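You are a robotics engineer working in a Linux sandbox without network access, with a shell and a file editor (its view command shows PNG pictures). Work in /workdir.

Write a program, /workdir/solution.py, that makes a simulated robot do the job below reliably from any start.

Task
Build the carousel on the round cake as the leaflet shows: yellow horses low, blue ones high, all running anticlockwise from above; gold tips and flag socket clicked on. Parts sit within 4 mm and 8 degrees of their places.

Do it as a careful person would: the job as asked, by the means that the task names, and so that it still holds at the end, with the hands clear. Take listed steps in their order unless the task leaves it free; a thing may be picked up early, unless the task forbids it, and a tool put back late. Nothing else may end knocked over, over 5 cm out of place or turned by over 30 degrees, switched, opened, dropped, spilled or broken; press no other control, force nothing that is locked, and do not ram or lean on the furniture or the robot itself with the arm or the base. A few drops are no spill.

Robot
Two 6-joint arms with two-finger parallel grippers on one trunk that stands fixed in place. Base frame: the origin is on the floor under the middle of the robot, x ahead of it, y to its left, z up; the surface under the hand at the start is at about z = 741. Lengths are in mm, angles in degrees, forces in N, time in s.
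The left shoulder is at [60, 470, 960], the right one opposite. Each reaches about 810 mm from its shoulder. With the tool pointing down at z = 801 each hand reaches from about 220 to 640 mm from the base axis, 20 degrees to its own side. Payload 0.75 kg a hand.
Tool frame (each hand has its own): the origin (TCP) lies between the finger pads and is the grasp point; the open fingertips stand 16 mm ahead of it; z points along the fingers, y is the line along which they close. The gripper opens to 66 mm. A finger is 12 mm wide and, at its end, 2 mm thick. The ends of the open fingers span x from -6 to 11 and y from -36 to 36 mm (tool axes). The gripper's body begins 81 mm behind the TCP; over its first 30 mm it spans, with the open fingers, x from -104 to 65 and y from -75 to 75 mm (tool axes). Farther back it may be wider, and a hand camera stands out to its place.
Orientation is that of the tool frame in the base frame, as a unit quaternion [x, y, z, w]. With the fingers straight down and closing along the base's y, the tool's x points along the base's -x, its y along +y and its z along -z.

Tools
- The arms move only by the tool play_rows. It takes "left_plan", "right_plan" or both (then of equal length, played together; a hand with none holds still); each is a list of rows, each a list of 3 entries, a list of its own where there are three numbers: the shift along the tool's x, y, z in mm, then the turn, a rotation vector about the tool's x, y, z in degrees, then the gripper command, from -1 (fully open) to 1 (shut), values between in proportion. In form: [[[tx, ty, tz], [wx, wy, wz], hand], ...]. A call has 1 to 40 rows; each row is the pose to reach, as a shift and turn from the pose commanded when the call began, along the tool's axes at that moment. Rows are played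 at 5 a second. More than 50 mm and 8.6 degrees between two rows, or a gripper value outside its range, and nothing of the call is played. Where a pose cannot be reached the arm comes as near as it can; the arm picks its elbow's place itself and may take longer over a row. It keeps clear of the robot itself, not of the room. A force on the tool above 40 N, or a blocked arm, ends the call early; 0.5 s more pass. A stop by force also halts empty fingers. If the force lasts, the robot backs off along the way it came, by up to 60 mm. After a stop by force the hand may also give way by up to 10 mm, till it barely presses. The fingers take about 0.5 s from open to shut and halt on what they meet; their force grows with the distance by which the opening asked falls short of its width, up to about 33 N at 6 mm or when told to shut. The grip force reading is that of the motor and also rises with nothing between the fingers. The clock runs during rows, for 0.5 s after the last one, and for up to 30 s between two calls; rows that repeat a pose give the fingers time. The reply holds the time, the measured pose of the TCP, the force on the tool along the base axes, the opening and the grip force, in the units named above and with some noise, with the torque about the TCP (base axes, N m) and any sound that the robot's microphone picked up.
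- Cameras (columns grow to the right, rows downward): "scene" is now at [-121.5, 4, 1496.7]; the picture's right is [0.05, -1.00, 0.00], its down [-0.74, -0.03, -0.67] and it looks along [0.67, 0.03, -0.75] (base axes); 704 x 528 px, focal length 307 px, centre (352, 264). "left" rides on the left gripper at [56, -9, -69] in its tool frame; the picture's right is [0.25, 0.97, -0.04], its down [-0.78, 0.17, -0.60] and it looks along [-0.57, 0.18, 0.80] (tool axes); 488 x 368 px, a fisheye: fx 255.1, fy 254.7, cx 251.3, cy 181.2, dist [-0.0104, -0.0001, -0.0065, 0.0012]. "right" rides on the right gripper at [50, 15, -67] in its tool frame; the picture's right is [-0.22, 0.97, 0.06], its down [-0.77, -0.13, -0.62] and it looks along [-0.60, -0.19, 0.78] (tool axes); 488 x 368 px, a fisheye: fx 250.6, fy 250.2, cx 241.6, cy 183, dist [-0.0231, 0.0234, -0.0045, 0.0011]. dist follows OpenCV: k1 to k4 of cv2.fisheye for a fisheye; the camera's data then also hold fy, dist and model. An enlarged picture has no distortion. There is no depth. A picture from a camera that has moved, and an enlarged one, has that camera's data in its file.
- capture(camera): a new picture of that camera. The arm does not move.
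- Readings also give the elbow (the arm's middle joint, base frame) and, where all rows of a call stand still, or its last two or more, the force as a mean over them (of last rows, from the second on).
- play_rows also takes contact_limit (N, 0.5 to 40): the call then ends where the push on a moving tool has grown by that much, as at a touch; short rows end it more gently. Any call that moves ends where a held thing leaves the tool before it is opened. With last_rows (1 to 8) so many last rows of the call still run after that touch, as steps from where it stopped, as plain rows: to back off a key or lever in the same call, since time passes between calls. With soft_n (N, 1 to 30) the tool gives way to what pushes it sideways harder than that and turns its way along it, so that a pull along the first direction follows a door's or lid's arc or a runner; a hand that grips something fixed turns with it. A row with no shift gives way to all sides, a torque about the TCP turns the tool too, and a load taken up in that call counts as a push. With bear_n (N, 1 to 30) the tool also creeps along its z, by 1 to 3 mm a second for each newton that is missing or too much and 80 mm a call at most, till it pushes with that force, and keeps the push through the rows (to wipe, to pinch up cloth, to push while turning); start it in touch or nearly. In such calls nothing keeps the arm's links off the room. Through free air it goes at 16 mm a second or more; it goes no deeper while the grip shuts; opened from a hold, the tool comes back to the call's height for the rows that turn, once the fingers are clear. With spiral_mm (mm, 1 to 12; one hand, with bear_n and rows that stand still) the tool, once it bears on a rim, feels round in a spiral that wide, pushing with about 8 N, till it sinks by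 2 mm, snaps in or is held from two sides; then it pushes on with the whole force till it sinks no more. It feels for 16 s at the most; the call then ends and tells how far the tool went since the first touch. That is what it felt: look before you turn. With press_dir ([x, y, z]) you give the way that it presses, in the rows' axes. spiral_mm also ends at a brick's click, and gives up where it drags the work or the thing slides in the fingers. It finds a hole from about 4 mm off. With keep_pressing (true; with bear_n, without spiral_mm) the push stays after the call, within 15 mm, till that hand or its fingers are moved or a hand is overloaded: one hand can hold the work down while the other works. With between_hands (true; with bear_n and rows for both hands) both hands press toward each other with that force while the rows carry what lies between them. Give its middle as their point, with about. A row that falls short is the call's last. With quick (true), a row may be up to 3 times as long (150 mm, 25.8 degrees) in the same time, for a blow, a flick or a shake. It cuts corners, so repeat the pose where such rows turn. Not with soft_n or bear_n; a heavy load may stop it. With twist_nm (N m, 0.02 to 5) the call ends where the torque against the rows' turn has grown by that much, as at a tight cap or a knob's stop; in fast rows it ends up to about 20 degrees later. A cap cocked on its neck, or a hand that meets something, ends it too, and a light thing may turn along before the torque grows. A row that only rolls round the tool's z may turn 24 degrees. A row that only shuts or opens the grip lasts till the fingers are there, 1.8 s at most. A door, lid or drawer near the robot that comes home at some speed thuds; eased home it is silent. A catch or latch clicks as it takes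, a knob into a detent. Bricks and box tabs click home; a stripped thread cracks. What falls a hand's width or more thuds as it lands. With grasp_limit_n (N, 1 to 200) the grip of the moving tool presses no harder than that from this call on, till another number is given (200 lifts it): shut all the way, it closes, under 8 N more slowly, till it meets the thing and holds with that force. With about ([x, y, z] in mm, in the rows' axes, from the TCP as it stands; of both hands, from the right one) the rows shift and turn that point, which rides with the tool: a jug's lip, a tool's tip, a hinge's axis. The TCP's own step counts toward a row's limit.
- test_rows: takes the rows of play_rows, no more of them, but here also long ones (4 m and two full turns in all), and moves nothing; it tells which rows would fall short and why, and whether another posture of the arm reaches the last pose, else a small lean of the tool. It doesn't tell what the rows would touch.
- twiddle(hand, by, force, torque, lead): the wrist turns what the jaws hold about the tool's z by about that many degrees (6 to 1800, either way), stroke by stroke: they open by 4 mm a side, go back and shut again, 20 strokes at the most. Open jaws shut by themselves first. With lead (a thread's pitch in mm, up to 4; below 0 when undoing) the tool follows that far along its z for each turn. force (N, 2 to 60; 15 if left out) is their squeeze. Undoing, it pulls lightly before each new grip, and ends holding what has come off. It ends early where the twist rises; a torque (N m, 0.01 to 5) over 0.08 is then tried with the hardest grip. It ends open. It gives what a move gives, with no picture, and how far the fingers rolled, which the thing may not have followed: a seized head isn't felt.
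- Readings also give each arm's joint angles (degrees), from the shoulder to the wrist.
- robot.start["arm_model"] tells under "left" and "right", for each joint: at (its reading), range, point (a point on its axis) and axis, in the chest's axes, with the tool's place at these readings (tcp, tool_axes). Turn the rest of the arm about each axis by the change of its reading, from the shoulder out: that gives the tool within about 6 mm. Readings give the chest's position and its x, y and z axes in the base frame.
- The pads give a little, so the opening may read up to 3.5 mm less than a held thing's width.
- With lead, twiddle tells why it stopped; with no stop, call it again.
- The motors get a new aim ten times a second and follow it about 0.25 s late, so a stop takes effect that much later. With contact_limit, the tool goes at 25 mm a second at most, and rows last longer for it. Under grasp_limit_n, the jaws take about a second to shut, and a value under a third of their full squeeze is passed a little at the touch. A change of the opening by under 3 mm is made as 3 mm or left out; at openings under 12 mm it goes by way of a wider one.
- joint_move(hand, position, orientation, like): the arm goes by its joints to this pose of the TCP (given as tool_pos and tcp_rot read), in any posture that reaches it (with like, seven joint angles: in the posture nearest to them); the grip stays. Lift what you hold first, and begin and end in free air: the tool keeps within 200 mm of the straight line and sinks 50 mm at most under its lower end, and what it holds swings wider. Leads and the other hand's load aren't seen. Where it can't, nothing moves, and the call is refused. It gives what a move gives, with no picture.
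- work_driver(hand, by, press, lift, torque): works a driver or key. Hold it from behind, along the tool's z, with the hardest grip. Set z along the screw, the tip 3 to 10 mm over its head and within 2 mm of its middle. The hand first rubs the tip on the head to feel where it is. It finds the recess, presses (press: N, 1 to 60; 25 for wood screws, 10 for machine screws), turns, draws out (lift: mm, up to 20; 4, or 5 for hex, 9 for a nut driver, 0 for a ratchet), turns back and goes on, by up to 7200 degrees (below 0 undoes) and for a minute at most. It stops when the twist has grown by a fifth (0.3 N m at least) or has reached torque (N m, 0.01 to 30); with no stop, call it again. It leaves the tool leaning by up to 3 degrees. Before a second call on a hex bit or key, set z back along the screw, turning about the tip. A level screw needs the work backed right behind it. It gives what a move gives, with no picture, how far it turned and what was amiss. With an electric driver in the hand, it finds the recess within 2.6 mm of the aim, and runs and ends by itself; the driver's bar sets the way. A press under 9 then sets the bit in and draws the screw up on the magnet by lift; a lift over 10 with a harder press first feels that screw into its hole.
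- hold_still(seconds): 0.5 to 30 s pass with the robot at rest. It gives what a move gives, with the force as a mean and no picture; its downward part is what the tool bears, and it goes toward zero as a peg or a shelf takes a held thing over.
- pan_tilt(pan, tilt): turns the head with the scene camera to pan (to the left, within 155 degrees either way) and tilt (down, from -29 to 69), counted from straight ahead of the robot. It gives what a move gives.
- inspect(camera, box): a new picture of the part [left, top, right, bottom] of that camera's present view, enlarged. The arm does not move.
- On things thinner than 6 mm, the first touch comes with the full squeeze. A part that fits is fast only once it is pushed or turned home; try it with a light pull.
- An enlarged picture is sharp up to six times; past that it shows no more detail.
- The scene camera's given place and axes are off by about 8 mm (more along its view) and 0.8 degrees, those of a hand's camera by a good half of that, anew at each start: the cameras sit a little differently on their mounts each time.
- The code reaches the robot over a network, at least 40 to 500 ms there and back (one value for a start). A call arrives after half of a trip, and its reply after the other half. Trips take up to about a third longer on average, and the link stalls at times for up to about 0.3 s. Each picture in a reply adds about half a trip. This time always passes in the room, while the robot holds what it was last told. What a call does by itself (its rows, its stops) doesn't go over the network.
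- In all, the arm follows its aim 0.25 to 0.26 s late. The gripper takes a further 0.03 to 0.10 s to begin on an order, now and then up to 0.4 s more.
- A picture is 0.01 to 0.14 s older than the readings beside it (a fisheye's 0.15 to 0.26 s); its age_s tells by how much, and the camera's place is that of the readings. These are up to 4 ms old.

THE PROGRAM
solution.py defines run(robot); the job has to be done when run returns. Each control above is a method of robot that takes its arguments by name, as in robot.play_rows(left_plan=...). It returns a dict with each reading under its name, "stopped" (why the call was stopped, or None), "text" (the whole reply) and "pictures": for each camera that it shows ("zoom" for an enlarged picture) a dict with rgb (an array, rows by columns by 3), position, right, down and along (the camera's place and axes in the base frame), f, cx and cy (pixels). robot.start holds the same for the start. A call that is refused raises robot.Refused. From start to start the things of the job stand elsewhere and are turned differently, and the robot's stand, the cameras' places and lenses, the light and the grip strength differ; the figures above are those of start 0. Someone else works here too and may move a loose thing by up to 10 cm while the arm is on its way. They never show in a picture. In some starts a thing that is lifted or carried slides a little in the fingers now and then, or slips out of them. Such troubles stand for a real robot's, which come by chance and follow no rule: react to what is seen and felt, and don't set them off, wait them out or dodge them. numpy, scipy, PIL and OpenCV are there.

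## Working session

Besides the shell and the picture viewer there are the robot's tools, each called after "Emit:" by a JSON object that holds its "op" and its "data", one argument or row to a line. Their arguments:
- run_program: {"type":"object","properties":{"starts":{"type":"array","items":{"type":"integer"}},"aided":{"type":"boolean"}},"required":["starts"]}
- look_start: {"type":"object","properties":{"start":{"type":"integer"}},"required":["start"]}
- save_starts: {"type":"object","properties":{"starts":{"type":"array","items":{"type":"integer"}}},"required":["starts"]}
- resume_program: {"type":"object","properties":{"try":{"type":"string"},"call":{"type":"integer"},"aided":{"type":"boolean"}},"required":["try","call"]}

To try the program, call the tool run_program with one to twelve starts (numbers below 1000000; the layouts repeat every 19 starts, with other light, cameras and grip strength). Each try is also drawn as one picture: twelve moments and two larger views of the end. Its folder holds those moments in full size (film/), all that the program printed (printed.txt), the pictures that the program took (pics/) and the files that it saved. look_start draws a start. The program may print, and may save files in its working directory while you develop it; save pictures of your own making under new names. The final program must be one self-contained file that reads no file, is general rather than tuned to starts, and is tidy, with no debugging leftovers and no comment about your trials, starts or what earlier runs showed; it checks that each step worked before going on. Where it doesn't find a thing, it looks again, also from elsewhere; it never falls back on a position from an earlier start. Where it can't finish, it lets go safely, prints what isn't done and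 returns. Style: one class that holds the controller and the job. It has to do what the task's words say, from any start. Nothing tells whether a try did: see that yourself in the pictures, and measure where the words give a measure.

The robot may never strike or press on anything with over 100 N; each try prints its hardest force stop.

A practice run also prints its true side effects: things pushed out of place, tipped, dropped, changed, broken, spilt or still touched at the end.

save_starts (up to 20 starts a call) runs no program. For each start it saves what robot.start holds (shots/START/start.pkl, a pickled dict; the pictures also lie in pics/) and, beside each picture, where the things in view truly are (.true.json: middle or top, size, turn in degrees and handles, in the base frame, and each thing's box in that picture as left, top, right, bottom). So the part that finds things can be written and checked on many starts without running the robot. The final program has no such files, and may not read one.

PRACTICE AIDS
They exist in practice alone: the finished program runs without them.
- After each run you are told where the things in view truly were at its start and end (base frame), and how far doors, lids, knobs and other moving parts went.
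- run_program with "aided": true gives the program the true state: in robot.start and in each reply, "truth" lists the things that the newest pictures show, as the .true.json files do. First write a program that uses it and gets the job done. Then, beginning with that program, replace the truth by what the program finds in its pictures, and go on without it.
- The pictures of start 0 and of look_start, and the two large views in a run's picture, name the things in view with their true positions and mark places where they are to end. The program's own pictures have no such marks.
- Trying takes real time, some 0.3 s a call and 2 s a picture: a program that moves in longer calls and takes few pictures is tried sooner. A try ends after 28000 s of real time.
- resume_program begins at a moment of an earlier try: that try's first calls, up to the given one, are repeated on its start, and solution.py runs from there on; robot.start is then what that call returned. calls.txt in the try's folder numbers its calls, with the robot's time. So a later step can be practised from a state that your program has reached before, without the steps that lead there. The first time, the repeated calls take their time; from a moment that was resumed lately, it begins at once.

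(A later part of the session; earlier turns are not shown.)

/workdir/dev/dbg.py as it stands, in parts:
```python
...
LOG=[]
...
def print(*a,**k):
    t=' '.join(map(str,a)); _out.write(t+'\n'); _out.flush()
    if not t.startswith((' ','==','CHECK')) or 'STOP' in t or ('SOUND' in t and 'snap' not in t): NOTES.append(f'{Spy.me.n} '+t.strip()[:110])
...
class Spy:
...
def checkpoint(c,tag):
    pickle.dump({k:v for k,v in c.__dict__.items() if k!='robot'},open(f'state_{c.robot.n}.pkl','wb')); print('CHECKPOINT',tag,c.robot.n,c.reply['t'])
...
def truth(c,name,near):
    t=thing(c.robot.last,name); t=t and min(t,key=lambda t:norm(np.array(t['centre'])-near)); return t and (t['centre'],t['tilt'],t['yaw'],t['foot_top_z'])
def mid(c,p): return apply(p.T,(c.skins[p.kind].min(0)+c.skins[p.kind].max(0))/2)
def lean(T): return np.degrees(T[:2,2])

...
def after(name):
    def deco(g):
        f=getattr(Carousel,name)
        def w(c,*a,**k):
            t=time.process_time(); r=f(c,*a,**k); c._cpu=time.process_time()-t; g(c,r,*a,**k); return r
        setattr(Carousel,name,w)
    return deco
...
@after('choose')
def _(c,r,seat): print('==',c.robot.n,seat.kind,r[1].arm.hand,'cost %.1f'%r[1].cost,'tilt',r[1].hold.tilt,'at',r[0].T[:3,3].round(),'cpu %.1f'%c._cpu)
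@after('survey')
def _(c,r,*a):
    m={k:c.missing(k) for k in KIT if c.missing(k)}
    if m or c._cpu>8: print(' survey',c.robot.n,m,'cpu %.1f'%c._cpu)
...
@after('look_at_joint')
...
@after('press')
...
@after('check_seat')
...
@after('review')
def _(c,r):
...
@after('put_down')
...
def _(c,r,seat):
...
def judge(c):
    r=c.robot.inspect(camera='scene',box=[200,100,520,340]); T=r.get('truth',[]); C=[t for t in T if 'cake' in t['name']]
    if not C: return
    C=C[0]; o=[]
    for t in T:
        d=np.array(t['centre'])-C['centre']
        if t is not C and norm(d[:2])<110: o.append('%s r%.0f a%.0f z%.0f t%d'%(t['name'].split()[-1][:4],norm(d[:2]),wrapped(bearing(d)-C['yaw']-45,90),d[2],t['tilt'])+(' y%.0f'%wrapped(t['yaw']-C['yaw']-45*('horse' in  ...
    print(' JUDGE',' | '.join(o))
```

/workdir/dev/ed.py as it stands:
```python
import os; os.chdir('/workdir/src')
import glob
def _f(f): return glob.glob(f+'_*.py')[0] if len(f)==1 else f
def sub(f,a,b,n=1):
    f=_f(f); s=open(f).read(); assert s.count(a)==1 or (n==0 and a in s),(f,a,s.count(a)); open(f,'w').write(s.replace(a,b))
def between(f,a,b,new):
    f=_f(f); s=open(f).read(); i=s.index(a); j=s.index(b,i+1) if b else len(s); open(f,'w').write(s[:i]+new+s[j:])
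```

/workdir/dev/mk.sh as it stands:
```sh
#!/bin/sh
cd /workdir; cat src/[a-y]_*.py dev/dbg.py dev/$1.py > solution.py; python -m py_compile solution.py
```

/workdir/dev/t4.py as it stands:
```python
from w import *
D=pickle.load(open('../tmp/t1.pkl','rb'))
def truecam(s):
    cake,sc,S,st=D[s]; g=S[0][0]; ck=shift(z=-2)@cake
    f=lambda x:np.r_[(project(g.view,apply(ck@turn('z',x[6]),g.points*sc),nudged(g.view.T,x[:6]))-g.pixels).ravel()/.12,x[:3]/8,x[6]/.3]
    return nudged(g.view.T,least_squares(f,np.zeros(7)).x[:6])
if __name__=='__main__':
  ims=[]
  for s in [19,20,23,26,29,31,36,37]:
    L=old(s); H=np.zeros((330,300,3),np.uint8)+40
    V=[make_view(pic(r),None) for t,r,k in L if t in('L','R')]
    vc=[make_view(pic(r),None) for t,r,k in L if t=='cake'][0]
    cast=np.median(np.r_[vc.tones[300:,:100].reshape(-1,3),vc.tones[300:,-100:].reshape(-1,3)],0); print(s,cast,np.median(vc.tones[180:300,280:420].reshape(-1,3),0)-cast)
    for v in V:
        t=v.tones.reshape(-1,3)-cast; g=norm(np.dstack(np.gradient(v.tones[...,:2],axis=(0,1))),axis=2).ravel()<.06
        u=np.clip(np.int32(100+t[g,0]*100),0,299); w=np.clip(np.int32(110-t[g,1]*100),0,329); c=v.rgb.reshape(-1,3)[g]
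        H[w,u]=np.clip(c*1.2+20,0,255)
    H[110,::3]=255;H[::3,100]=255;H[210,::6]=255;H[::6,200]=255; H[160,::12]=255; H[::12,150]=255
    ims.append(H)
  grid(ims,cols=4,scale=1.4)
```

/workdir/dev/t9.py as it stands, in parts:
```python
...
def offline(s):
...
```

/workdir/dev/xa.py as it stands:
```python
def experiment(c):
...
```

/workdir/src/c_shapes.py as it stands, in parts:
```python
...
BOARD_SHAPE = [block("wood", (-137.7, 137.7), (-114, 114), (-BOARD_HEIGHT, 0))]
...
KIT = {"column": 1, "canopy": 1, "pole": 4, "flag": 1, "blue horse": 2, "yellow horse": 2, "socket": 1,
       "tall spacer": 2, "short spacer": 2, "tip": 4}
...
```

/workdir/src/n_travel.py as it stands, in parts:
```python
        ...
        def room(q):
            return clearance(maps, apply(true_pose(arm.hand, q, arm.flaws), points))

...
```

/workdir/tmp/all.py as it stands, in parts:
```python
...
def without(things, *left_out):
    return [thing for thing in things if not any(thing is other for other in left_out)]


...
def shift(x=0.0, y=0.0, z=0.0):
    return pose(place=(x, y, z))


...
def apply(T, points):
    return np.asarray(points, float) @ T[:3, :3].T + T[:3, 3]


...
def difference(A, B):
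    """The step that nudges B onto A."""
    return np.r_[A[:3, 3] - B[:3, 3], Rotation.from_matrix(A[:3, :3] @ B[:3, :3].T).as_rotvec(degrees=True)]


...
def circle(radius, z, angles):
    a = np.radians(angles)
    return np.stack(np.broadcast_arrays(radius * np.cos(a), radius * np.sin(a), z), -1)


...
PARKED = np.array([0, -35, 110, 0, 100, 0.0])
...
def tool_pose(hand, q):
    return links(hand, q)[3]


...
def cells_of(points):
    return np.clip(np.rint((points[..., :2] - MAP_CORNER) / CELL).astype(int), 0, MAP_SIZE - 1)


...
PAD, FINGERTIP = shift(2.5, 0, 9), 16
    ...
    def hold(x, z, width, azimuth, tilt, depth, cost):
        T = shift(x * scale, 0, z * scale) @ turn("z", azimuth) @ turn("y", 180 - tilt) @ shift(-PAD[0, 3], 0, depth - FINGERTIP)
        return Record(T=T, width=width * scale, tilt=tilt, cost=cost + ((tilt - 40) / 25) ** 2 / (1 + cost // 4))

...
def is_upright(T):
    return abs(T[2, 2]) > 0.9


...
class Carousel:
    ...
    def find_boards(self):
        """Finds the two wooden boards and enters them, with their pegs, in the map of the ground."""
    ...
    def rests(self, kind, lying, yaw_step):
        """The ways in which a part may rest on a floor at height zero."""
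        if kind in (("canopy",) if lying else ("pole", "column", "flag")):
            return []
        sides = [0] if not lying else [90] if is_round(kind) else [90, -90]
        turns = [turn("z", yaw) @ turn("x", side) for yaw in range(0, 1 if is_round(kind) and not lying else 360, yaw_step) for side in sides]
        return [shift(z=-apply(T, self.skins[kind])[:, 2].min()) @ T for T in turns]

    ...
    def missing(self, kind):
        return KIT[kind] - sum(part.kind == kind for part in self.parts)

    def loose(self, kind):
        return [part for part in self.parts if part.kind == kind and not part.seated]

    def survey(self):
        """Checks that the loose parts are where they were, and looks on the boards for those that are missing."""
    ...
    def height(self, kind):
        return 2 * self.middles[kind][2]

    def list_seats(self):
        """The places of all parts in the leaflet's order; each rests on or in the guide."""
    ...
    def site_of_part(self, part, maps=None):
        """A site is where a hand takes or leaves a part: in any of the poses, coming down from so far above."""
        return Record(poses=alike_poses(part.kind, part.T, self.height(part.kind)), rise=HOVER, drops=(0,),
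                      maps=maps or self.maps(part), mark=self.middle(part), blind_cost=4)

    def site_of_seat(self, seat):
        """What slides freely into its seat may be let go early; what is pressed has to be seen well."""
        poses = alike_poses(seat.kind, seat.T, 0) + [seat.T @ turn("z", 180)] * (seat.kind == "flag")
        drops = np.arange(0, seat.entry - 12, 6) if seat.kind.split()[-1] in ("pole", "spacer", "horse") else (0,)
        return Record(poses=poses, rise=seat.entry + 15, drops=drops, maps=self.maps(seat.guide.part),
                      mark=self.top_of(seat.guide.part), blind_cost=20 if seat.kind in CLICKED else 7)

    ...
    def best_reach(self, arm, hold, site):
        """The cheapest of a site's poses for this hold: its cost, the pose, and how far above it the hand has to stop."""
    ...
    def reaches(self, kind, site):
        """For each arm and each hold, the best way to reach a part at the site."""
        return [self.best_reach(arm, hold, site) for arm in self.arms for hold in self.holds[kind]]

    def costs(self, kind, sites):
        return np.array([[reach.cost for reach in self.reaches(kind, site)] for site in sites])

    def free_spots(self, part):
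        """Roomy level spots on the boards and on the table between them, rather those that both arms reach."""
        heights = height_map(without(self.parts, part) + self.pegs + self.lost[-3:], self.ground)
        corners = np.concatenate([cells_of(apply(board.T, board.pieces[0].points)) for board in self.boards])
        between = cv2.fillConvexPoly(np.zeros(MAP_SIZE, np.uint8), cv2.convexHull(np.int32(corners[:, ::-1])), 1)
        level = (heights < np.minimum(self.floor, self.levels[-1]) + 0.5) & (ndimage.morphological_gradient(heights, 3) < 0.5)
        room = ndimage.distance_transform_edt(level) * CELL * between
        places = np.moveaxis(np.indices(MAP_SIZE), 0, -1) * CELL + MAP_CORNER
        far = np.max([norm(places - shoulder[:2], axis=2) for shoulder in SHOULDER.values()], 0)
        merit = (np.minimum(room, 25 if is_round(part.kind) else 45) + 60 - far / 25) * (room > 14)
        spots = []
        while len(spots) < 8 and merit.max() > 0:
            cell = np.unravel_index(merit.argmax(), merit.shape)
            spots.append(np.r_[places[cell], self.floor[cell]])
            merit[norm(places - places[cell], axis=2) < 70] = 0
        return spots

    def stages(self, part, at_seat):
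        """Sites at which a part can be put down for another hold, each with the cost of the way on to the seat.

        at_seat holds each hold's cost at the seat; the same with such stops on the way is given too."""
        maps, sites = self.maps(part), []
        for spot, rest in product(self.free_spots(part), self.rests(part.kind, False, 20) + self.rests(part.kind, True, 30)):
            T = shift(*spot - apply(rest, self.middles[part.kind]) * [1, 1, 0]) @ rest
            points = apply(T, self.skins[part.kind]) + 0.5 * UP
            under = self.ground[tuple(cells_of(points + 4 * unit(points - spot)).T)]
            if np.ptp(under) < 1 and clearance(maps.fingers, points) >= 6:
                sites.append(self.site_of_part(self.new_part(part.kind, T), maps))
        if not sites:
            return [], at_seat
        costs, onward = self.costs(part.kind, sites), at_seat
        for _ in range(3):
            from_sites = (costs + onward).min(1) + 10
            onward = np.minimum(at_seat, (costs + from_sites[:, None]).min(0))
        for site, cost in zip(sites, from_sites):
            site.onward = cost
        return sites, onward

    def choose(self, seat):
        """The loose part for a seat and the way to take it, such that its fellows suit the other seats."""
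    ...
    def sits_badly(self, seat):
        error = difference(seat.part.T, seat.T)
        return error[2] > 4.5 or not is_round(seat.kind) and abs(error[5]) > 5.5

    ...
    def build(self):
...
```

```bash
cd /workdir/dev; wc -l ../src/*.py | tail -1; python - <<'E'
s=open('dbg.py').read()
i=s.index("@after('choose')"); j=s.index("def judge(c)")
s=s[:i]+'''@after('observe')
def _(c,r,*a): c.qualities=r
@after('choose')
def _(c,r,seat): print('==',c.robot.n,seat.kind,r[1].arm.hand,'cost %.1f'%r[1].cost,'tilt',r[1].hold.tilt,'at',r[0].T[:3,3].round(),'cpu %.1f'%c._cpu)
@after('survey')
def _(c,r,*a):
    m={k:c.missing(k) for k in KIT if c.missing(k)}
    if m or c._cpu>8: print(' survey',c.robot.n,m,'cpu %.1f'%c._cpu)
@after('lose')
def _(c,r,p): print('lose',p.kind,p.T[:3,3].round(),traceback.extract_stack()[-3].name)
@after('spot')
def _(c,r,views,kind,lying):
    if c.lost or lying:
        for p in r: print('spot',kind,p.T[:3,3].round(),'up %.1f like %.2f q %.2f'%(p.T[2,2],p.likeness,p.quality))
@after('search')
def _(c,r,kind): print('search',kind,'missing',c.missing(kind),'cpu %.1f'%c._cpu)
@after('look_at_part')
def _(c,r,arm,p): print('  p',c.robot.n,p.T[:3,3].round(1),arm.bias.round(1),c.qualities.ravel().round(2))
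@after('look_in_hand')
def _(c,r,arm): print(' took' if r else 'UNSEEN',c.robot.n,arm.opening,difference(arm.grasp@arm.hold.T@PAD,PAD).round(1),c.qualities.ravel().round(2))
@after('look_at_joint')
def _(c,r,seat,reach): print('  j',c.robot.n,r.round(1),lean(reach.arm.held.T).round(1),c.qualities.ravel().round(1),difference(reach.arm.grasp@reach.arm.hold.T@PAD,PAD).round(1))
@after('press')
def _(c,r,arm): print('  press',c.robot.n,c.clicked,' '.join('%d,%d,%d@%.1f'%(*k['F'],tool_pose(arm.hand,k['q'])[2,3]%100) for t,k in LOG[-11:] if t=='play' and k['by']=='press'))
@after('check_seat')
def _(c,r,seat): p=seat.part; print('  end',c.robot.n,difference(p.T,seat.T).round(1),c.qualities.ravel().round(1),'truth' in c.robot.last and truth(c,p.kind.split()[-1],mid(c,p)))
@after('correct')
def _(c,r,seat): print('corrected',seat.kind)
@after('review')
def _(c,r):
    for s,q in zip([s for s in c.seats if s.part],c.qualities): print('BAD' if c.sits_badly(s) else '  rev',s.kind,difference(s.part.T,s.T).round(1),q.round(1))
@after('put_down')
def _(c,r,arm,T): print('  down',c.robot.n,arm.T[:3,3].round())
@after('prepare')
def _(c,r): Spy.log=1; checkpoint(c,'ready')
@after('fill')
def _(c,r,seat):
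    if getattr(Spy,'cp',0)!=c.robot.n: Spy.cp=c.robot.n; checkpoint(c,seat.kind)
'''+s[j:s.index("def go(c,seats)")]
open('dbg.py','w').write(s)
open('xa.py','w').write('''def experiment(c):
    c.build(); judge(c); print('DONE',sum(bool(s.part) for s in c.seats),c.reply['t'])
''')
E
sh mk.sh xa; cat > q7.py <<'E'
from t9 import *
for s in eval(sys.argv[1]):
    c,st=offline(s); c.find_boards(); c.list_seats(); c.survey()
    for a in c.arms: a.q=PARKED; a.T=tool_pose(a.hand,PARKED)
    for seat in c.seats[:9]:
        if 'spacer' in seat.kind:
            R=c.reaches(seat.kind,c.site_of_seat(seat)); print(s,seat.kind,seat.T[:2,3].round(),c.cake.T[:2,3].round(),' '.join('%s%d:%d/%.0f'%(r.arm.hand[0],r.hold.tilt,r.drop,r.cost) for r in sorted(R,key=lambda r:r.cost)[:6] if r.cost<99))
        p=c.loose(seat.kind)[0]; p.T=seat.T; p.seated=True; seat.part=p
E
python q7.py 25,26,33
```

```text
 1818 total
25 tall spacer [534. -90.] [506. -32.] r38:0/2 r50:0/2 r44:0/2 r32:0/2 r55:0/2 r60:0/2
25 short spacer [564.  -4.] [506. -32.] l60:0/3 l66:0/3 l55:36/8 l50:36/8 l44:54/12 l60:0/15
25 short spacer [448. -60.] [506. -32.] r38:0/2 r44:0/2 r50:0/2 r32:0/2 r55:0/2 l38:0/2
25 tall spacer [478.  26.] [506. -32.] l44:0/2 l50:0/2 l38:0/2 l55:0/2 l32:0/2 r50:0/2
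26 short spacer [505.   5.] [454.  42.] r50:0/2 r44:0/2 r55:0/2 r60:0/2 r66:0/2 r38:24/6
26 tall spacer [417.  -9.] [454.  42.] r44:0/2 l44:0/2 r50:0/2 r38:0/2 l38:0/2 l50:0/2
26 tall spacer [491.  93.] [454.  42.] l44:0/2 l38:0/2 l32:0/2 l50:0/2 l55:0/2 l60:0/2
26 short spacer [403.  79.] [454.  42.] l38:0/2 l44:0/2 l32:0/2 l50:0/2 l55:0/2 r38:0/2
33 tall spacer [484. -45.] [450.   7.] r38:0/2 r50:0/2 r32:0/2 r44:0/2 r55:0/2 r25:0/2
33 short spacer [502.  41.] [450.   7.] l50:0/2 l44:0/2 l55:0/2 l38:0/2 l60:0/2 l66:0/2
33 short spacer [398. -27.] [450.   7.] r38:0/2 r44:0/2 r32:0/2 l44:0/2 r50:0/2 l38:0/2
33 tall spacer [416.  59.] [450.   7.] l44:0/2 l38:0/2 l50:0/2 l32:0/2 l55:0/2 l25:0/2
```

```bash
cd /workdir/dev; python - <<'E'
from ed import *
sub('p','''rather those that both arms reach."""''','''rather those that both arms reach.

        Spots along the edges of the boards are added, since there a hand can come in low."""''')
sub('p','''        return spots
''','''        rim = (BOARD_SHAPE[0].points.max(0) * self.scale - [15, 15, 0]) * np.clip(circle(1.5, 0, range(0, 360, 30)), -1, 1)
        edges = np.concatenate([apply(board.T, rim) for board in self.boards])
        return spots + [spot for spot in edges if room[tuple(cells_of(spot))] > 10 and self.height(part.kind) < 38]
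''')
sub('p','''        for spot, rest in product(self.free_spots(part), self.rests(part.kind, False, 20) + self.rests(part.kind, True, 30)):''','''        rests = self.rests(part.kind, False, 20)
        if not rests or not is_upright(part.T):
            rests += self.rests(part.kind, True, 45)
        for spot, rest in product(self.free_spots(part), rests):''')
E
(python t12.py '24,25,26,27' > ../tmp/o1 2>&1 & python t12.py '33,34,21' > ../tmp/o2 2>&1; wait); cat ../tmp/o1 ../tmp/o2
cat > q8.py <<'E'
from t9 import *
rng=np.random.default_rng(1)
for s in eval(sys.argv[1]):
    c,st=offline(s); c.find_boards(); c.list_seats(); c.survey(); o=[]; seen=set()
    for a in c.arms: a.q=PARKED; a.T=tool_pose(a.hand,PARKED)
    for seat in c.seats:
        p=c.loose(seat.kind)[0]
        if seat.kind not in seen and seat.kind!='canopy':
            seen.add(seat.kind); keep=c.parts; c.parts=without(c.parts,*c.loose(seat.kind)[1:]); t0=time.time(); r=seat.kind+':'
            for spot in c.free_spots(p)[:4]:
                R=c.rests(seat.kind,True,10); R=R[rng.integers(len(R))]; p.T=shift(*spot-apply(R,c.middles[p.kind])*[1,1,0])@R; p.mouth=None
                try: _,x=c.choose(seat); l=c.best_reach(x.arm,x.hold,c.site_of_seat(seat)); r+=' %s%d%s'%(x.arm.hand[0],x.hold.tilt,'S' if l.cost==np.inf else 'd%d'%l.drop)
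                except RuntimeError: r+=' X%d'%(c.costs(p.kind,[c.site_of_part(p)]).min()<np.inf)
            o.append(r+' %.0fs'%(time.time()-t0)); c.parts=keep
        p.T=seat.T; p.seated=True; seat.part=p
    print(s,' | '.join(o))
E
(python q8.py 20 > ../tmp/o1 2>&1 & python q8.py 26 > ../tmp/o2 2>&1; wait); cat ../tmp/o1 ../tmp/o2
```

```text
24 39s {} shL38d36c11 yeL15[STAGE 5s]c99 tiR44[STAGE 7s]c99
25 46s {} taL44[STAGE 7s]c99 shR38[STAGE 7s]c99 blL15[STAGE 7s]c99
26 51s {} shL32d78c21 yeL25[STAGE 8s]c99
27 53s {} poL50d6c13 taL38[STAGE 8s]c99 blL38[STAGE 8s]c99 blL44[STAGE 8s]c99
33 47s {} taL38d66c24 shR25[STAGE 7s]c99 blL44[STAGE 6s]c99
34 61s {} poL60d6c14 taL38[STAGE 7s]c99 shL55d60c16 blL38[STAGE 9s]c99 blL44[STAGE 9s]c99 tiR38[STAGE 8s]c99
21 41s {} shL38d42c11 yeL55d36c14
Traceback (most recent call last):
  File "/workdir/dev/q8.py", line 3, in <module>
    for s in eval(sys.argv[1]):
             ~~~~^^^^^^^^^^^^^
TypeError: 'int' object is not iterable
Traceback (most recent call last):
  File "/workdir/dev/q8.py", line 3, in <module>
    for s in eval(sys.argv[1]):
             ~~~~^^^^^^^^^^^^^
TypeError: 'int' object is not iterable
```

```bash
cd /workdir/dev; (python q8.py 20, > ../tmp/o1 2>&1 & python q8.py 26, > ../tmp/o2 2>&1; wait); cat ../tmp/o1 ../tmp/o2
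```

```text
20 column: l66d0 l60d0 r-60d0 X0 4s | pole: r90d0 l90d18 r90d0 l75d12 10s | short spacer: r90d12 l66d84 r75d0 l66d84 52s | tall spacer: r90d6 l66d0 r90d6 l66d0 21s | yellow horse: l-45S r-45S r60S l90S 30s | blue horse: r-45S r90S r90S l75S 29s | tip: r-60d0 l66S r90S r50d0 40s | socket: X0 l60d0 r90d0 l60d0 10s | flag: l90d0 r75d0 X0 X0 4s
26 column: l66d0 X0 l90d0 r66d0 5s | pole: r75d0 r90d0 l75d0 r90d0 16s | short spacer: r75d0 r75d0 l66d84 r75d0 62s | tall spacer: r90d0 r90d0 r90d0 r75d0 49s | yellow horse: r90S r60S r60S r60S 30s | blue horse: l90S l90S r90S l60d54 31s | tip: r90S X0 l50d0 r-75d0 42s | socket: r55d0 X0 r60d0 l66d0 7s | flag: X0 X0 r90d0 X0 5s
```

```bash
cd /workdir/dev; sh mk.sh xa; cat > rep.sh <<'E'
cd /workdir/runs; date
for d in $1_start*; do echo "--- $d"; cut -c1-110 $d/notes.txt | head -${2:-25}; [ -z "$3" ] || grep JUDGE $d/debug.txt; done
E
```

```text
(no output)
```

Emit:
{"op": "run_program", "data": {
  "starts": [42,43,44,45,47,48],
  "aided": true
}}

```text
start 42: the program ran to its end; ended at 2094 s after 1065 calls; force stops 0; side effects: none; picture: runs/028_start42/film.png
truly, at the start (base frame, mm): round mint cake middle [481.0, -22.0, 784.0], turned -103.0 degrees; striped column middle [356.0, -247.0, 841.0], turned 95.0 degrees; carousel pole middle [642.0, 318.0, 822.0], turned -108.0 degrees; sugar horse middle [501.0, 356.0, 793.0], turned -61.0 degrees; carousel pole middle [618.0, 267.0, 822.0], turned -115.0 degrees; tall spacer middle [554.0, 357.0, 787.0], turned 31.0 degrees; sugar horse middle [432.0, 372.0, 793.0], turned 166.0 degrees; carousel pole middle [594.0, 216.0, 822.0], turned -115.0 degrees; sugar horse middle [389.0, 283.0, 793.0], turned -167.0 degrees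; carousel pole middle [570.0, 165.0, 822.0], turned -114.0 degrees; tall spacer middle [504.0, 209.0, 787.0], turned 19.0 degrees; sugar horse middle [461.0, 243.0, 793.0], turned -179.0 degrees; carousel canopy middle [444.0, -346.0, 791.0], turned 79.0 degrees; sugar flag middle [324.0, -407.0, 778.0], turned -101.0 degrees; pole tip middle [318.0, -227.0, 779.0], turned -95.0 degrees; pole tip middle [287.0, -298.0, 779.0], turned 171.0 degrees
truly, at the end (base frame, mm): round mint cake middle [480.0, -22.0, 784.0], turned -104.0 degrees; striped column middle [481.0, -22.0, 873.0], turned 57.0 degrees; carousel pole middle [428.0, -54.0, 855.0], turned -159.0 degrees; short spacer middle [532.0, 11.0, 823.0], turned -17.0 degrees; sugar horse middle [427.0, -53.0, 852.0], turned -60.0 degrees; tall spacer middle [512.0, -73.0, 833.0], turned -33.0 degrees; sugar horse middle [448.0, 31.0, 871.0], turned -146.0 degrees; short spacer middle [428.0, -53.0, 823.0], turned -142.0 degrees; sugar horse middle [532.0, 11.0, 852.0], turned 122.0 degrees; tall spacer middle [448.0, 31.0, 833.0], turned 41.0 degrees; sugar horse middle [512.0, -73.0, 871.0], turned 36.0 degrees; carousel canopy middle [481.0, -21.0, 928.0], turned 77.0 degrees; sugar flag middle [481.0, -25.0, 992.0], turned -103.0 degrees; pole tip middle [427.0, -54.0, 925.0], turned 6.0 degrees; pole tip middle [447.0, 32.0, 925.0], turned 132.0 degrees; pole tip middle [531.0, 13.0, 925.0], turned 176.0 degrees
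4 notes

start 43: the program ran to its end; ended at 22 s after 36 calls; force stops 0; side effects: none; picture: runs/028_start43/film.png
truly, at the start (base frame, mm): round mint cake middle [467.0, 72.0, 782.0], turned 118.0 degrees; striped column middle [505.0, -203.0, 840.0], turned 46.0 degrees; carousel pole middle [630.0, 463.0, 821.0], turned -97.0 degrees; short spacer middle [544.0, 412.0, 775.0], turned -175.0 degrees; sugar horse middle [419.0, 410.0, 790.0], turned 167.0 degrees; carousel pole middle [636.0, 406.0, 821.0], turned -86.0 degrees; tall spacer middle [575.0, 448.0, 784.0], turned 11.0 degrees; sugar horse middle [500.0, 398.0, 790.0], turned 99.0 degrees; carousel pole middle [640.0, 348.0, 821.0], turned -86.0 degrees; short spacer middle [568.0, 360.0, 775.0], turned 101.0 degrees; sugar horse middle [505.0, 292.0, 790.0], turned -9.0 degrees; carousel pole middle [645.0, 290.0, 821.0], turned -86.0 degrees; tall spacer middle [573.0, 273.0, 784.0], turned 101.0 degrees; sugar horse middle [408.0, 320.0, 790.0], turned -93.0 degrees; carousel canopy middle [612.0, -290.0, 789.0], turned 63.0 degrees; sugar flag middle [472.0, -369.0, 775.0], turned -96.0 degrees
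truly, at the end (base frame, mm): round mint cake middle [467.0, 72.0, 782.0], turned 118.0 degrees; striped column middle [505.0, -203.0, 840.0], turned 46.0 degrees; carousel pole middle [630.0, 463.0, 821.0], turned -97.0 degrees; short spacer middle [544.0, 412.0, 775.0], turned -175.0 degrees; sugar horse middle [419.0, 410.0, 790.0], turned 167.0 degrees; carousel pole middle [636.0, 406.0, 821.0], turned -86.0 degrees; tall spacer middle [575.0, 448.0, 784.0], turned 11.0 degrees; sugar horse middle [500.0, 398.0, 790.0], turned 99.0 degrees; carousel pole middle [640.0, 348.0, 821.0], turned -86.0 degrees; short spacer middle [568.0, 360.0, 775.0], turned 101.0 degrees; sugar horse middle [505.0, 292.0, 790.0], turned -9.0 degrees; carousel pole middle [645.0, 290.0, 821.0], turned -86.0 degrees; tall spacer middle [573.0, 273.0, 784.0], turned 101.0 degrees; sugar horse middle [408.0, 320.0, 790.0], turned -93.0 degrees; carousel canopy middle [612.0, -290.0, 789.0], turned 63.0 degrees; sugar flag middle [472.0, -369.0, 775.0], turned -96.0 degrees
3 notes

start 44: the program ran to its end; ended at 297 s after 148 calls; force stops 0; side effects: the hand isn't clear of carousel column; picture: runs/028_start44/film.png
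truly, at the start (base frame, mm): round mint cake middle [506.0, -32.0, 772.0], turned -109.0 degrees; striped column middle [460.0, -233.0, 831.0], turned 167.0 degrees; short spacer middle [399.0, -224.0, 764.0], turned 27.0 degrees; sugar horse middle [456.0, 281.0, 780.0], turned 37.0 degrees; carousel pole middle [613.0, 363.0, 812.0], turned -108.0 degrees; tall spacer middle [537.0, 431.0, 774.0], turned -175.0 degrees; sugar horse middle [370.0, 381.0, 780.0], turned -110.0 degrees; carousel pole middle [618.0, 305.0, 812.0], turned -85.0 degrees; short spacer middle [430.0, -402.0, 764.0], turned -85.0 degrees; sugar horse middle [379.0, 277.0, 780.0], turned -76.0 degrees; carousel pole middle [624.0, 246.0, 812.0], turned -106.0 degrees; tall spacer middle [538.0, 249.0, 774.0], turned -39.0 degrees; sugar horse middle [452.0, 398.0, 780.0], turned 166.0 degrees; carousel canopy middle [566.0, -323.0, 779.0], turned 39.0 degrees; sugar flag middle [472.0, -403.0, 765.0], turned -86.0 degrees; pole tip middle [540.0, 373.0, 766.0], turned -61.0 degrees
truly, at the end (base frame, mm): round mint cake middle [506.0, -32.0, 772.0], turned -109.0 degrees; striped column middle [506.0, -32.0, 864.0], turned -152.0 degrees; carousel pole middle [608.0, 423.0, 812.0], turned -85.0 degrees; short spacer middle [399.0, -224.0, 764.0], turned 27.0 degrees; sugar horse middle [456.0, 281.0, 780.0], turned 37.0 degrees; carousel pole middle [613.0, 363.0, 812.0], turned -108.0 degrees; tall spacer middle [537.0, 431.0, 774.0], turned -175.0 degrees; sugar horse middle [370.0, 381.0, 780.0], turned -110.0 degrees; carousel pole middle [536.0, -88.0, 845.0], turned -115.0 degrees; short spacer middle [430.0, -402.0, 764.0], turned -85.0 degrees; sugar horse middle [379.0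, 277.0, 780.0], turned -76.0 degrees; carousel pole middle [624.0, 246.0, 812.0], turned -106.0 degrees; tall spacer middle [538.0, 249.0, 774.0], turned -39.0 degrees; sugar horse middle [452.0, 398.0, 780.0], turned 166.0 degrees; carousel canopy middle [566.0, -323.0, 779.0], turned 39.0 degrees; sugar flag middle [472.0, -403.0, 765.0], turned -86.0 degrees
15 notes

start 45: the program ran to its end; ended at 2757 s after 1492 calls; force stops 0; side effects: carousel tip on the floor; picture: runs/028_start45/film.png
truly, at the start (base frame, mm): round mint cake middle [454.0, 42.0, 770.0], turned -171.0 degrees; striped column middle [425.0, -234.0, 828.0], turned -93.0 degrees; carousel pole middle [502.0, 447.0, 809.0], turned -95.0 degrees; short spacer middle [440.0, 388.0, 763.0], turned 151.0 degrees; sugar horse middle [303.0, 434.0, 779.0], turned -43.0 degrees; carousel pole middle [497.0, 390.0, 809.0], turned -95.0 degrees; tall spacer middle [422.0, 427.0, 773.0], turned 57.0 degrees; sugar horse middle [362.0, 422.0, 779.0], turned -94.0 degrees; carousel pole middle [491.0, 332.0, 809.0], turned -95.0 degrees; short spacer middle [416.0, 359.0, 763.0], turned 7.0 degrees; sugar horse middle [329.0, 326.0, 779.0], turned 111.0 degrees; carousel pole middle [486.0, 275.0, 809.0], turned -95.0 degrees; tall spacer middle [385.0, 282.0, 773.0], turned -177.0 degrees; sugar horse middle [278.0, 299.0, 779.0], turned -14.0 degrees; carousel canopy middle [549.0, -310.0, 777.0], turned -148.0 degrees; sugar flag middle [419.0, -401.0, 764.0], turned -92.0 degrees
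truly, at the end (base frame, mm): round mint cake middle [454.0, 42.0, 770.0], turned -171.0 degrees; striped column middle [454.0, 42.0, 861.0], turned -116.0 degrees; carousel pole middle [418.0, -10.0, 842.0], turned 178.0 degrees; short spacer middle [506.0, 6.0, 810.0], turned -76.0 degrees; sugar horse middle [403.0, 79.0, 839.0], turned -125.0 degrees; carousel pole middle [506.0, 6.0, 842.0], turned 155.0 degrees; tall spacer middle [418.0, -9.0, 820.0], turned 120.0 degrees; sugar horse middle [418.0, -9.0, 859.0], turned -31.0 degrees; carousel pole middle [490.0, 92.0, 842.0], turned -92.0 degrees; short spacer middle [403.0, 79.0, 810.0], turned 5.0 degrees; sugar horse middle [506.0, 6.0, 839.0], turned 53.0 degrees; carousel pole middle [404.0, 79.0, 842.0], turned 134.0 degrees; tall spacer middle [491.0, 93.0, 820.0], turned -130.0 degrees; sugar horse middle [491.0, 93.0, 859.0], turned 147.0 degrees; carousel canopy middle [455.0, 42.0, 917.0], turned -170.0 degrees; sugar flag middle [419.0, -401.0, 764.0], turned -93.0 degrees
64 notes

start 47: the program ran to its end; ended at 1815 s after 1001 calls; force stops 0; side effects: none; picture: runs/028_start47/film.png
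truly, at the start (base frame, mm): round mint cake middle [445.0, 80.0, 770.0], turned -53.0 degrees; striped column middle [428.0, -178.0, 830.0], turned -79.0 degrees; carousel pole middle [433.0, 489.0, 810.0], turned -82.0 degrees; short spacer middle [383.0, 422.0, 763.0], turned 17.0 degrees; sugar horse middle [384.0, 279.0, 779.0], turned 71.0 degrees; carousel pole middle [461.0, 439.0, 811.0], turned -61.0 degrees; tall spacer middle [360.0, 451.0, 773.0], turned -5.0 degrees; sugar horse middle [299.0, 396.0, 779.0], turned 54.0 degrees; carousel pole middle [490.0, 387.0, 811.0], turned -61.0 degrees; short spacer middle [404.0, 340.0, 763.0], turned 103.0 degrees; sugar horse middle [311.0, 256.0, 779.0], turned 67.0 degrees; carousel pole middle [518.0, 333.0, 810.0], turned -80.0 degrees; tall spacer middle [459.0, 289.0, 773.0], turned -160.0 degrees; sugar horse middle [238.0, 344.0, 779.0], turned -67.0 degrees; carousel canopy middle [548.0, -257.0, 778.0], turned 170.0 degrees; sugar flag middle [457.0, -348.0, 764.0], turned -80.0 degrees
truly, at the end (base frame, mm): round mint cake middle [445.0, 80.0, 770.0], turned -53.0 degrees; striped column middle [445.0, 80.0, 863.0], turned -17.0 degrees; carousel pole middle [437.0, 16.0, 844.0], turned -29.0 degrees; short spacer middle [508.0, 71.0, 812.0], turned 160.0 degrees; sugar horse middle [381.0, 88.0, 841.0], turned -98.0 degrees; carousel pole middle [381.0, 87.0, 844.0], turned 138.0 degrees; tall spacer middle [453.0, 143.0, 821.0], turned -154.0 degrees; sugar horse middle [436.0, 16.0, 861.0], turned -7.0 degrees; carousel pole middle [509.0, 71.0, 844.0], turned 175.0 degrees; short spacer middle [381.0, 88.0, 812.0], turned -111.0 degrees; sugar horse middle [508.0, 70.0, 841.0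], turned 81.0 degrees; carousel pole middle [453.0, 143.0, 844.0], turned 158.0 degrees; tall spacer middle [436.0, 16.0, 821.0], turned -68.0 degrees; sugar horse middle [453.0, 143.0, 861.0], turned 176.0 degrees; carousel canopy middle [445.0, 80.0, 921.0], turned -141.0 degrees; sugar flag middle [448.0, 82.0, 988.0], turned 37.0 degrees
6 notes

start 48: the program ran to its end; ended at 1802 s after 1232 calls; force stops 0; side effects: none; picture: runs/028_start48/film.png
truly, at the start (base frame, mm): round mint cake middle [502.0, 51.0, 788.0], turned -4.0 degrees; striped column middle [449.0, -168.0, 847.0], turned 164.0 degrees; carousel pole middle [579.0, 501.0, 827.0], turned -61.0 degrees; short spacer middle [481.0, 435.0, 780.0], turned 53.0 degrees; sugar horse middle [357.0, 473.0, 796.0], turned -3.0 degrees; carousel pole middle [578.0, 443.0, 827.0], turned -105.0 degrees; tall spacer middle [514.0, 472.0, 790.0], turned 127.0 degrees; sugar horse middle [408.0, 459.0, 796.0], turned -90.0 degrees; carousel pole middle [577.0, 383.0, 827.0], turned -89.0 degrees; short spacer middle [513.0, 379.0, 780.0], turned -36.0 degrees; sugar horse middle [371.0, 357.0, 796.0], turned -127.0 degrees; carousel pole middle [576.0, 325.0, 827.0], turned -93.0 degrees; tall spacer middle [487.0, 349.0, 790.0], turned 136.0 degrees; sugar horse middle [425.0, 377.0, 796.0], turned 66.0 degrees; carousel canopy middle [571.0, -232.0, 795.0], turned 16.0 degrees; sugar flag middle [451.0, -338.0, 781.0], turned -89.0 degrees
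truly, at the end (base frame, mm): round mint cake middle [502.0, 51.0, 788.0], turned -4.0 degrees; striped column middle [502.0, 51.0, 880.0], turned 125.0 degrees; carousel pole middle [461.0, 99.0, 861.0], turned -106.0 degrees; short spacer middle [550.0, 93.0, 828.0], turned 44.0 degrees; sugar horse middle [551.0, 92.0, 858.0], turned 130.0 degrees; carousel pole middle [544.0, 2.0, 861.0], turned -125.0 degrees; tall spacer middle [544.0, 2.0, 838.0], turned 129.0 degrees; sugar horse middle [460.0, 99.0, 878.0], turned -138.0 degrees; carousel pole middle [454.0, 9.0, 861.0], turned -151.0 degrees; short spacer middle [453.0, 8.0, 828.0], turned -11.0 degrees; sugar horse middle [454.0, 9.0, 858.0], turned -49.0 degrees; carousel pole middle [550.0, 92.0, 861.0], turned -180.0 degrees; tall spacer middle [460.0, 99.0, 838.0], turned 158.0 degrees; sugar horse middle [543.0, 2.0, 878.0], turned 42.0 degrees; carousel canopy middle [502.0, 50.0, 937.0], turned 86.0 degrees; sugar flag middle [502.0, 47.0, 1003.0], turned -91.0 degrees
7 notes
```

```bash
cd /workdir/dev; sh rep.sh 028 40
```

```text
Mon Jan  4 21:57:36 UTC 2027
--- 028_start42
142 pole: the pole could not be made out over its place
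454 spot short spacer [528. 262. 771.] up 1.0 like 0.46 q 0.74
1064 The carousel is built.
1065 DONE 20 2092.8
--- 028_start43
35 Giving up: the cake was not found.
35 Not done: nothing has been built.
36 DONE 0 4.0
--- 028_start44
147 pole: the left arm found no way back
147 pole: the left arm found no way back
147 pole: the left arm found no way back
147 pole: the left arm found no way back
147 pole: the left arm found no way back
147 pole: the left arm found no way back
147 pole: the left arm found no way back
147 pole: the left arm found no way back
147 pole: the left arm found no way back
147 Giving up: the pole could not be fitted.
147 leaving: the left arm found no way back
147 leaving: the left arm found no way back
147 leaving: the left arm found no way back
147 Not done: a pole is not fitted; a pole is not fitted; a pole is not fitted; a tall spacer is not fitted; a
148 DONE 2 281.4
--- 028_start45
302 spot short spacer [440. 392. 756.] up 1.0 like 0.50 q 0.68
307 spot short spacer [440. 392. 756.] up 1.0 like 0.52 q 0.60
417 spot tall spacer [359. 346. 756.] up 1.0 like 0.60 q 1.00
417 lose tall spacer [386. 285. 756.] look_at_part
417 tall spacer: the tall spacer is not where it was seen
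799 spot tip [ 349. -360.  756.] up 1.0 like 0.35 q 0.89
799 lose tip [ 346. -350.  756.] look_at_part
799 tip: the tip is not where it was seen
804 lose tip [ 349. -360.  756.] survey
804 spot tip [ 350. -353.  763.] up 0.0 like 0.23 q 0.89
817 SOUND 817 heard: thud
817 tip: the fingers did not close on the tip
823 lose tip [ 351. -398.  756.] survey
836 search tip missing 1 cpu 2.0
840 spot tip [ 345. -356.  756.] up 1.0 like 0.24 q 0.88
840 lose tip [ 350. -353.  763.] look_at_part
840 tip: the tip is not where it was seen
858 search tip missing 1 cpu 2.4
920 search tip missing 1 cpu 2.6
999 tip: the tip could not be made out over its place
1043 tip: the tip could not be made out over its place
1062 lose tip [274.   2. 731.] survey
1063 spot tip [282.  -3. 731.] up 1.0 like 0.28 q 0.98
1075 search tip missing 1 cpu 2.5
1161 spot tip [ 440. -238.  763.] up 0.0 like -0.28 q 0.63
1163 search tip missing 0 cpu 8.2
1167 spot tip [ 429. -234.  756.] up 1.0 like -0.28 q 0.64
1167 lose tip [ 440. -238.  763.] look_at_part
1167 tip: the tip is not where it was seen
1172 lose tip [ 429. -234.  756.] survey
1193 spot tip [ 428. -240.  763.] up 0.0 like -0.43 q 0.58
1195 search tip missing 0 cpu 3.7
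1199 spot tip [ 426. -233.  756.] up 1.0 like -0.43 q 0.64
1199 lose tip [ 429. -241.  763.] look_at_part
1199 tip: the tip is not where it was seen
1204 lose tip [ 426. -233.  756.] survey
1241 spot tip [ 431. -298.  756.] up 1.0 like -0.16 q 0.74
1243 search tip missing 0 cpu 7.1
1243 tip: no hand can bring the tip to its place
1246 lose tip [ 431. -298.  756.] survey
--- 028_start47
812 tip: the left arm found no free way
855 spot tip [ 431. -164.  756.] up 1.0 like -0.11 q 1.00
855 lose tip [ 361. -219.  756.] look_at_part
855 tip: the tip is not where it was seen
1000 The carousel is built.
1001 DONE 20 1814.0
--- 028_start48
412 spot short spacer [513. 383. 775.] up 1.0 like 0.43 q 0.64
793 tip: the left arm found no free way
925 socket: the fingers did not close on the socket
1109 flag: the flag would not go in
1191 flag: the flag would not go in
1231 The carousel is built.
1232 DONE 20 1801.7
```

```bash
cd /workdir; ls; ls runs | tail -12; wc -l src/*.py dev/*.py; cat dev/rep.sh
```

```text
__pycache__
dev
pics
runs
shots
solution.py
src
start0
tmp
025_start27
026_start27
027_start38
027_start39
027_start40
027_start41
028_start42
028_start43
028_start44
028_start45
028_start47
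028_start48
   158 src/a_geom.py
   134 src/b_pics.py
   104 src/c_shapes.py
   208 src/d_fit.py
    56 src/e_room.py
    48 src/f_holds.py
   262 src/m_ctl.py
   102 src/n_travel.py
   203 src/o_survey.py
   179 src/p_plan.py
   368 src/q_work.py
     3 src/z_run.py
    10 dev/a1.py
     7 dev/a2.py
    67 dev/c1.py
    24 dev/c2.py
    37 dev/c3.py
    18 dev/c4.py
    19 dev/c5.py
    18 dev/c6.py
     9 dev/c7.py
   115 dev/dbg.py
    26 dev/e1.py
    47 dev/e2.py
    48 dev/e3.py
    21 dev/e4.py
    49 dev/e5.py
     7 dev/ed.py
    20 dev/ev.py
    36 dev/f1.py
    15 dev/f2.py
    10 dev/f3.py
    14 dev/f4.py
    13 dev/f5.py
     8 dev/f6.py
    13 dev/g1.py
    21 dev/g2.py
     5 dev/g3.py
    46 dev/kin0.py
    12 dev/mont.py
     3 dev/p1.py
     4 dev/pl.py
    11 dev/q1.py
     6 dev/q2.py
     8 dev/q3.py
    16 dev/q4.py
     4 dev/q5.py
     9 dev/q6.py
     8 dev/q7.py
    16 dev/q8.py
    19 dev/s1.py
     9 dev/sf.py
    10 dev/sm.py
    17 dev/t1.py
    11 dev/t10.py
    15 dev/t12.py
    14 dev/t2.py
    37 dev/t3.py
    20 dev/t4.py
    16 dev/t5.py
    11 dev/t6.py
    29 dev/t7.py
    23 dev/t8.py
    25 dev/t9.py
    28 dev/trial.py
    12 dev/u.py
     7 dev/v1.py
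     4 dev/v2.py
    70 dev/w.py
    13 dev/x1.py
    14 dev/x2.py
    21 dev/x3.py
     9 dev/x4.py
    11 dev/x5.py
    32 dev/x6.py
     7 dev/x7.py
    12 dev/x8.py
     3 dev/x9.py
     2 dev/xa.py
  3146 total
cd /workdir/runs; date
for d in $1_start*; do echo "--- $d"; cut -c1-110 $d/notes.txt | head -${2:-25}; [ -z "$3" ] || grep JUDGE $d/debug.txt; done
```

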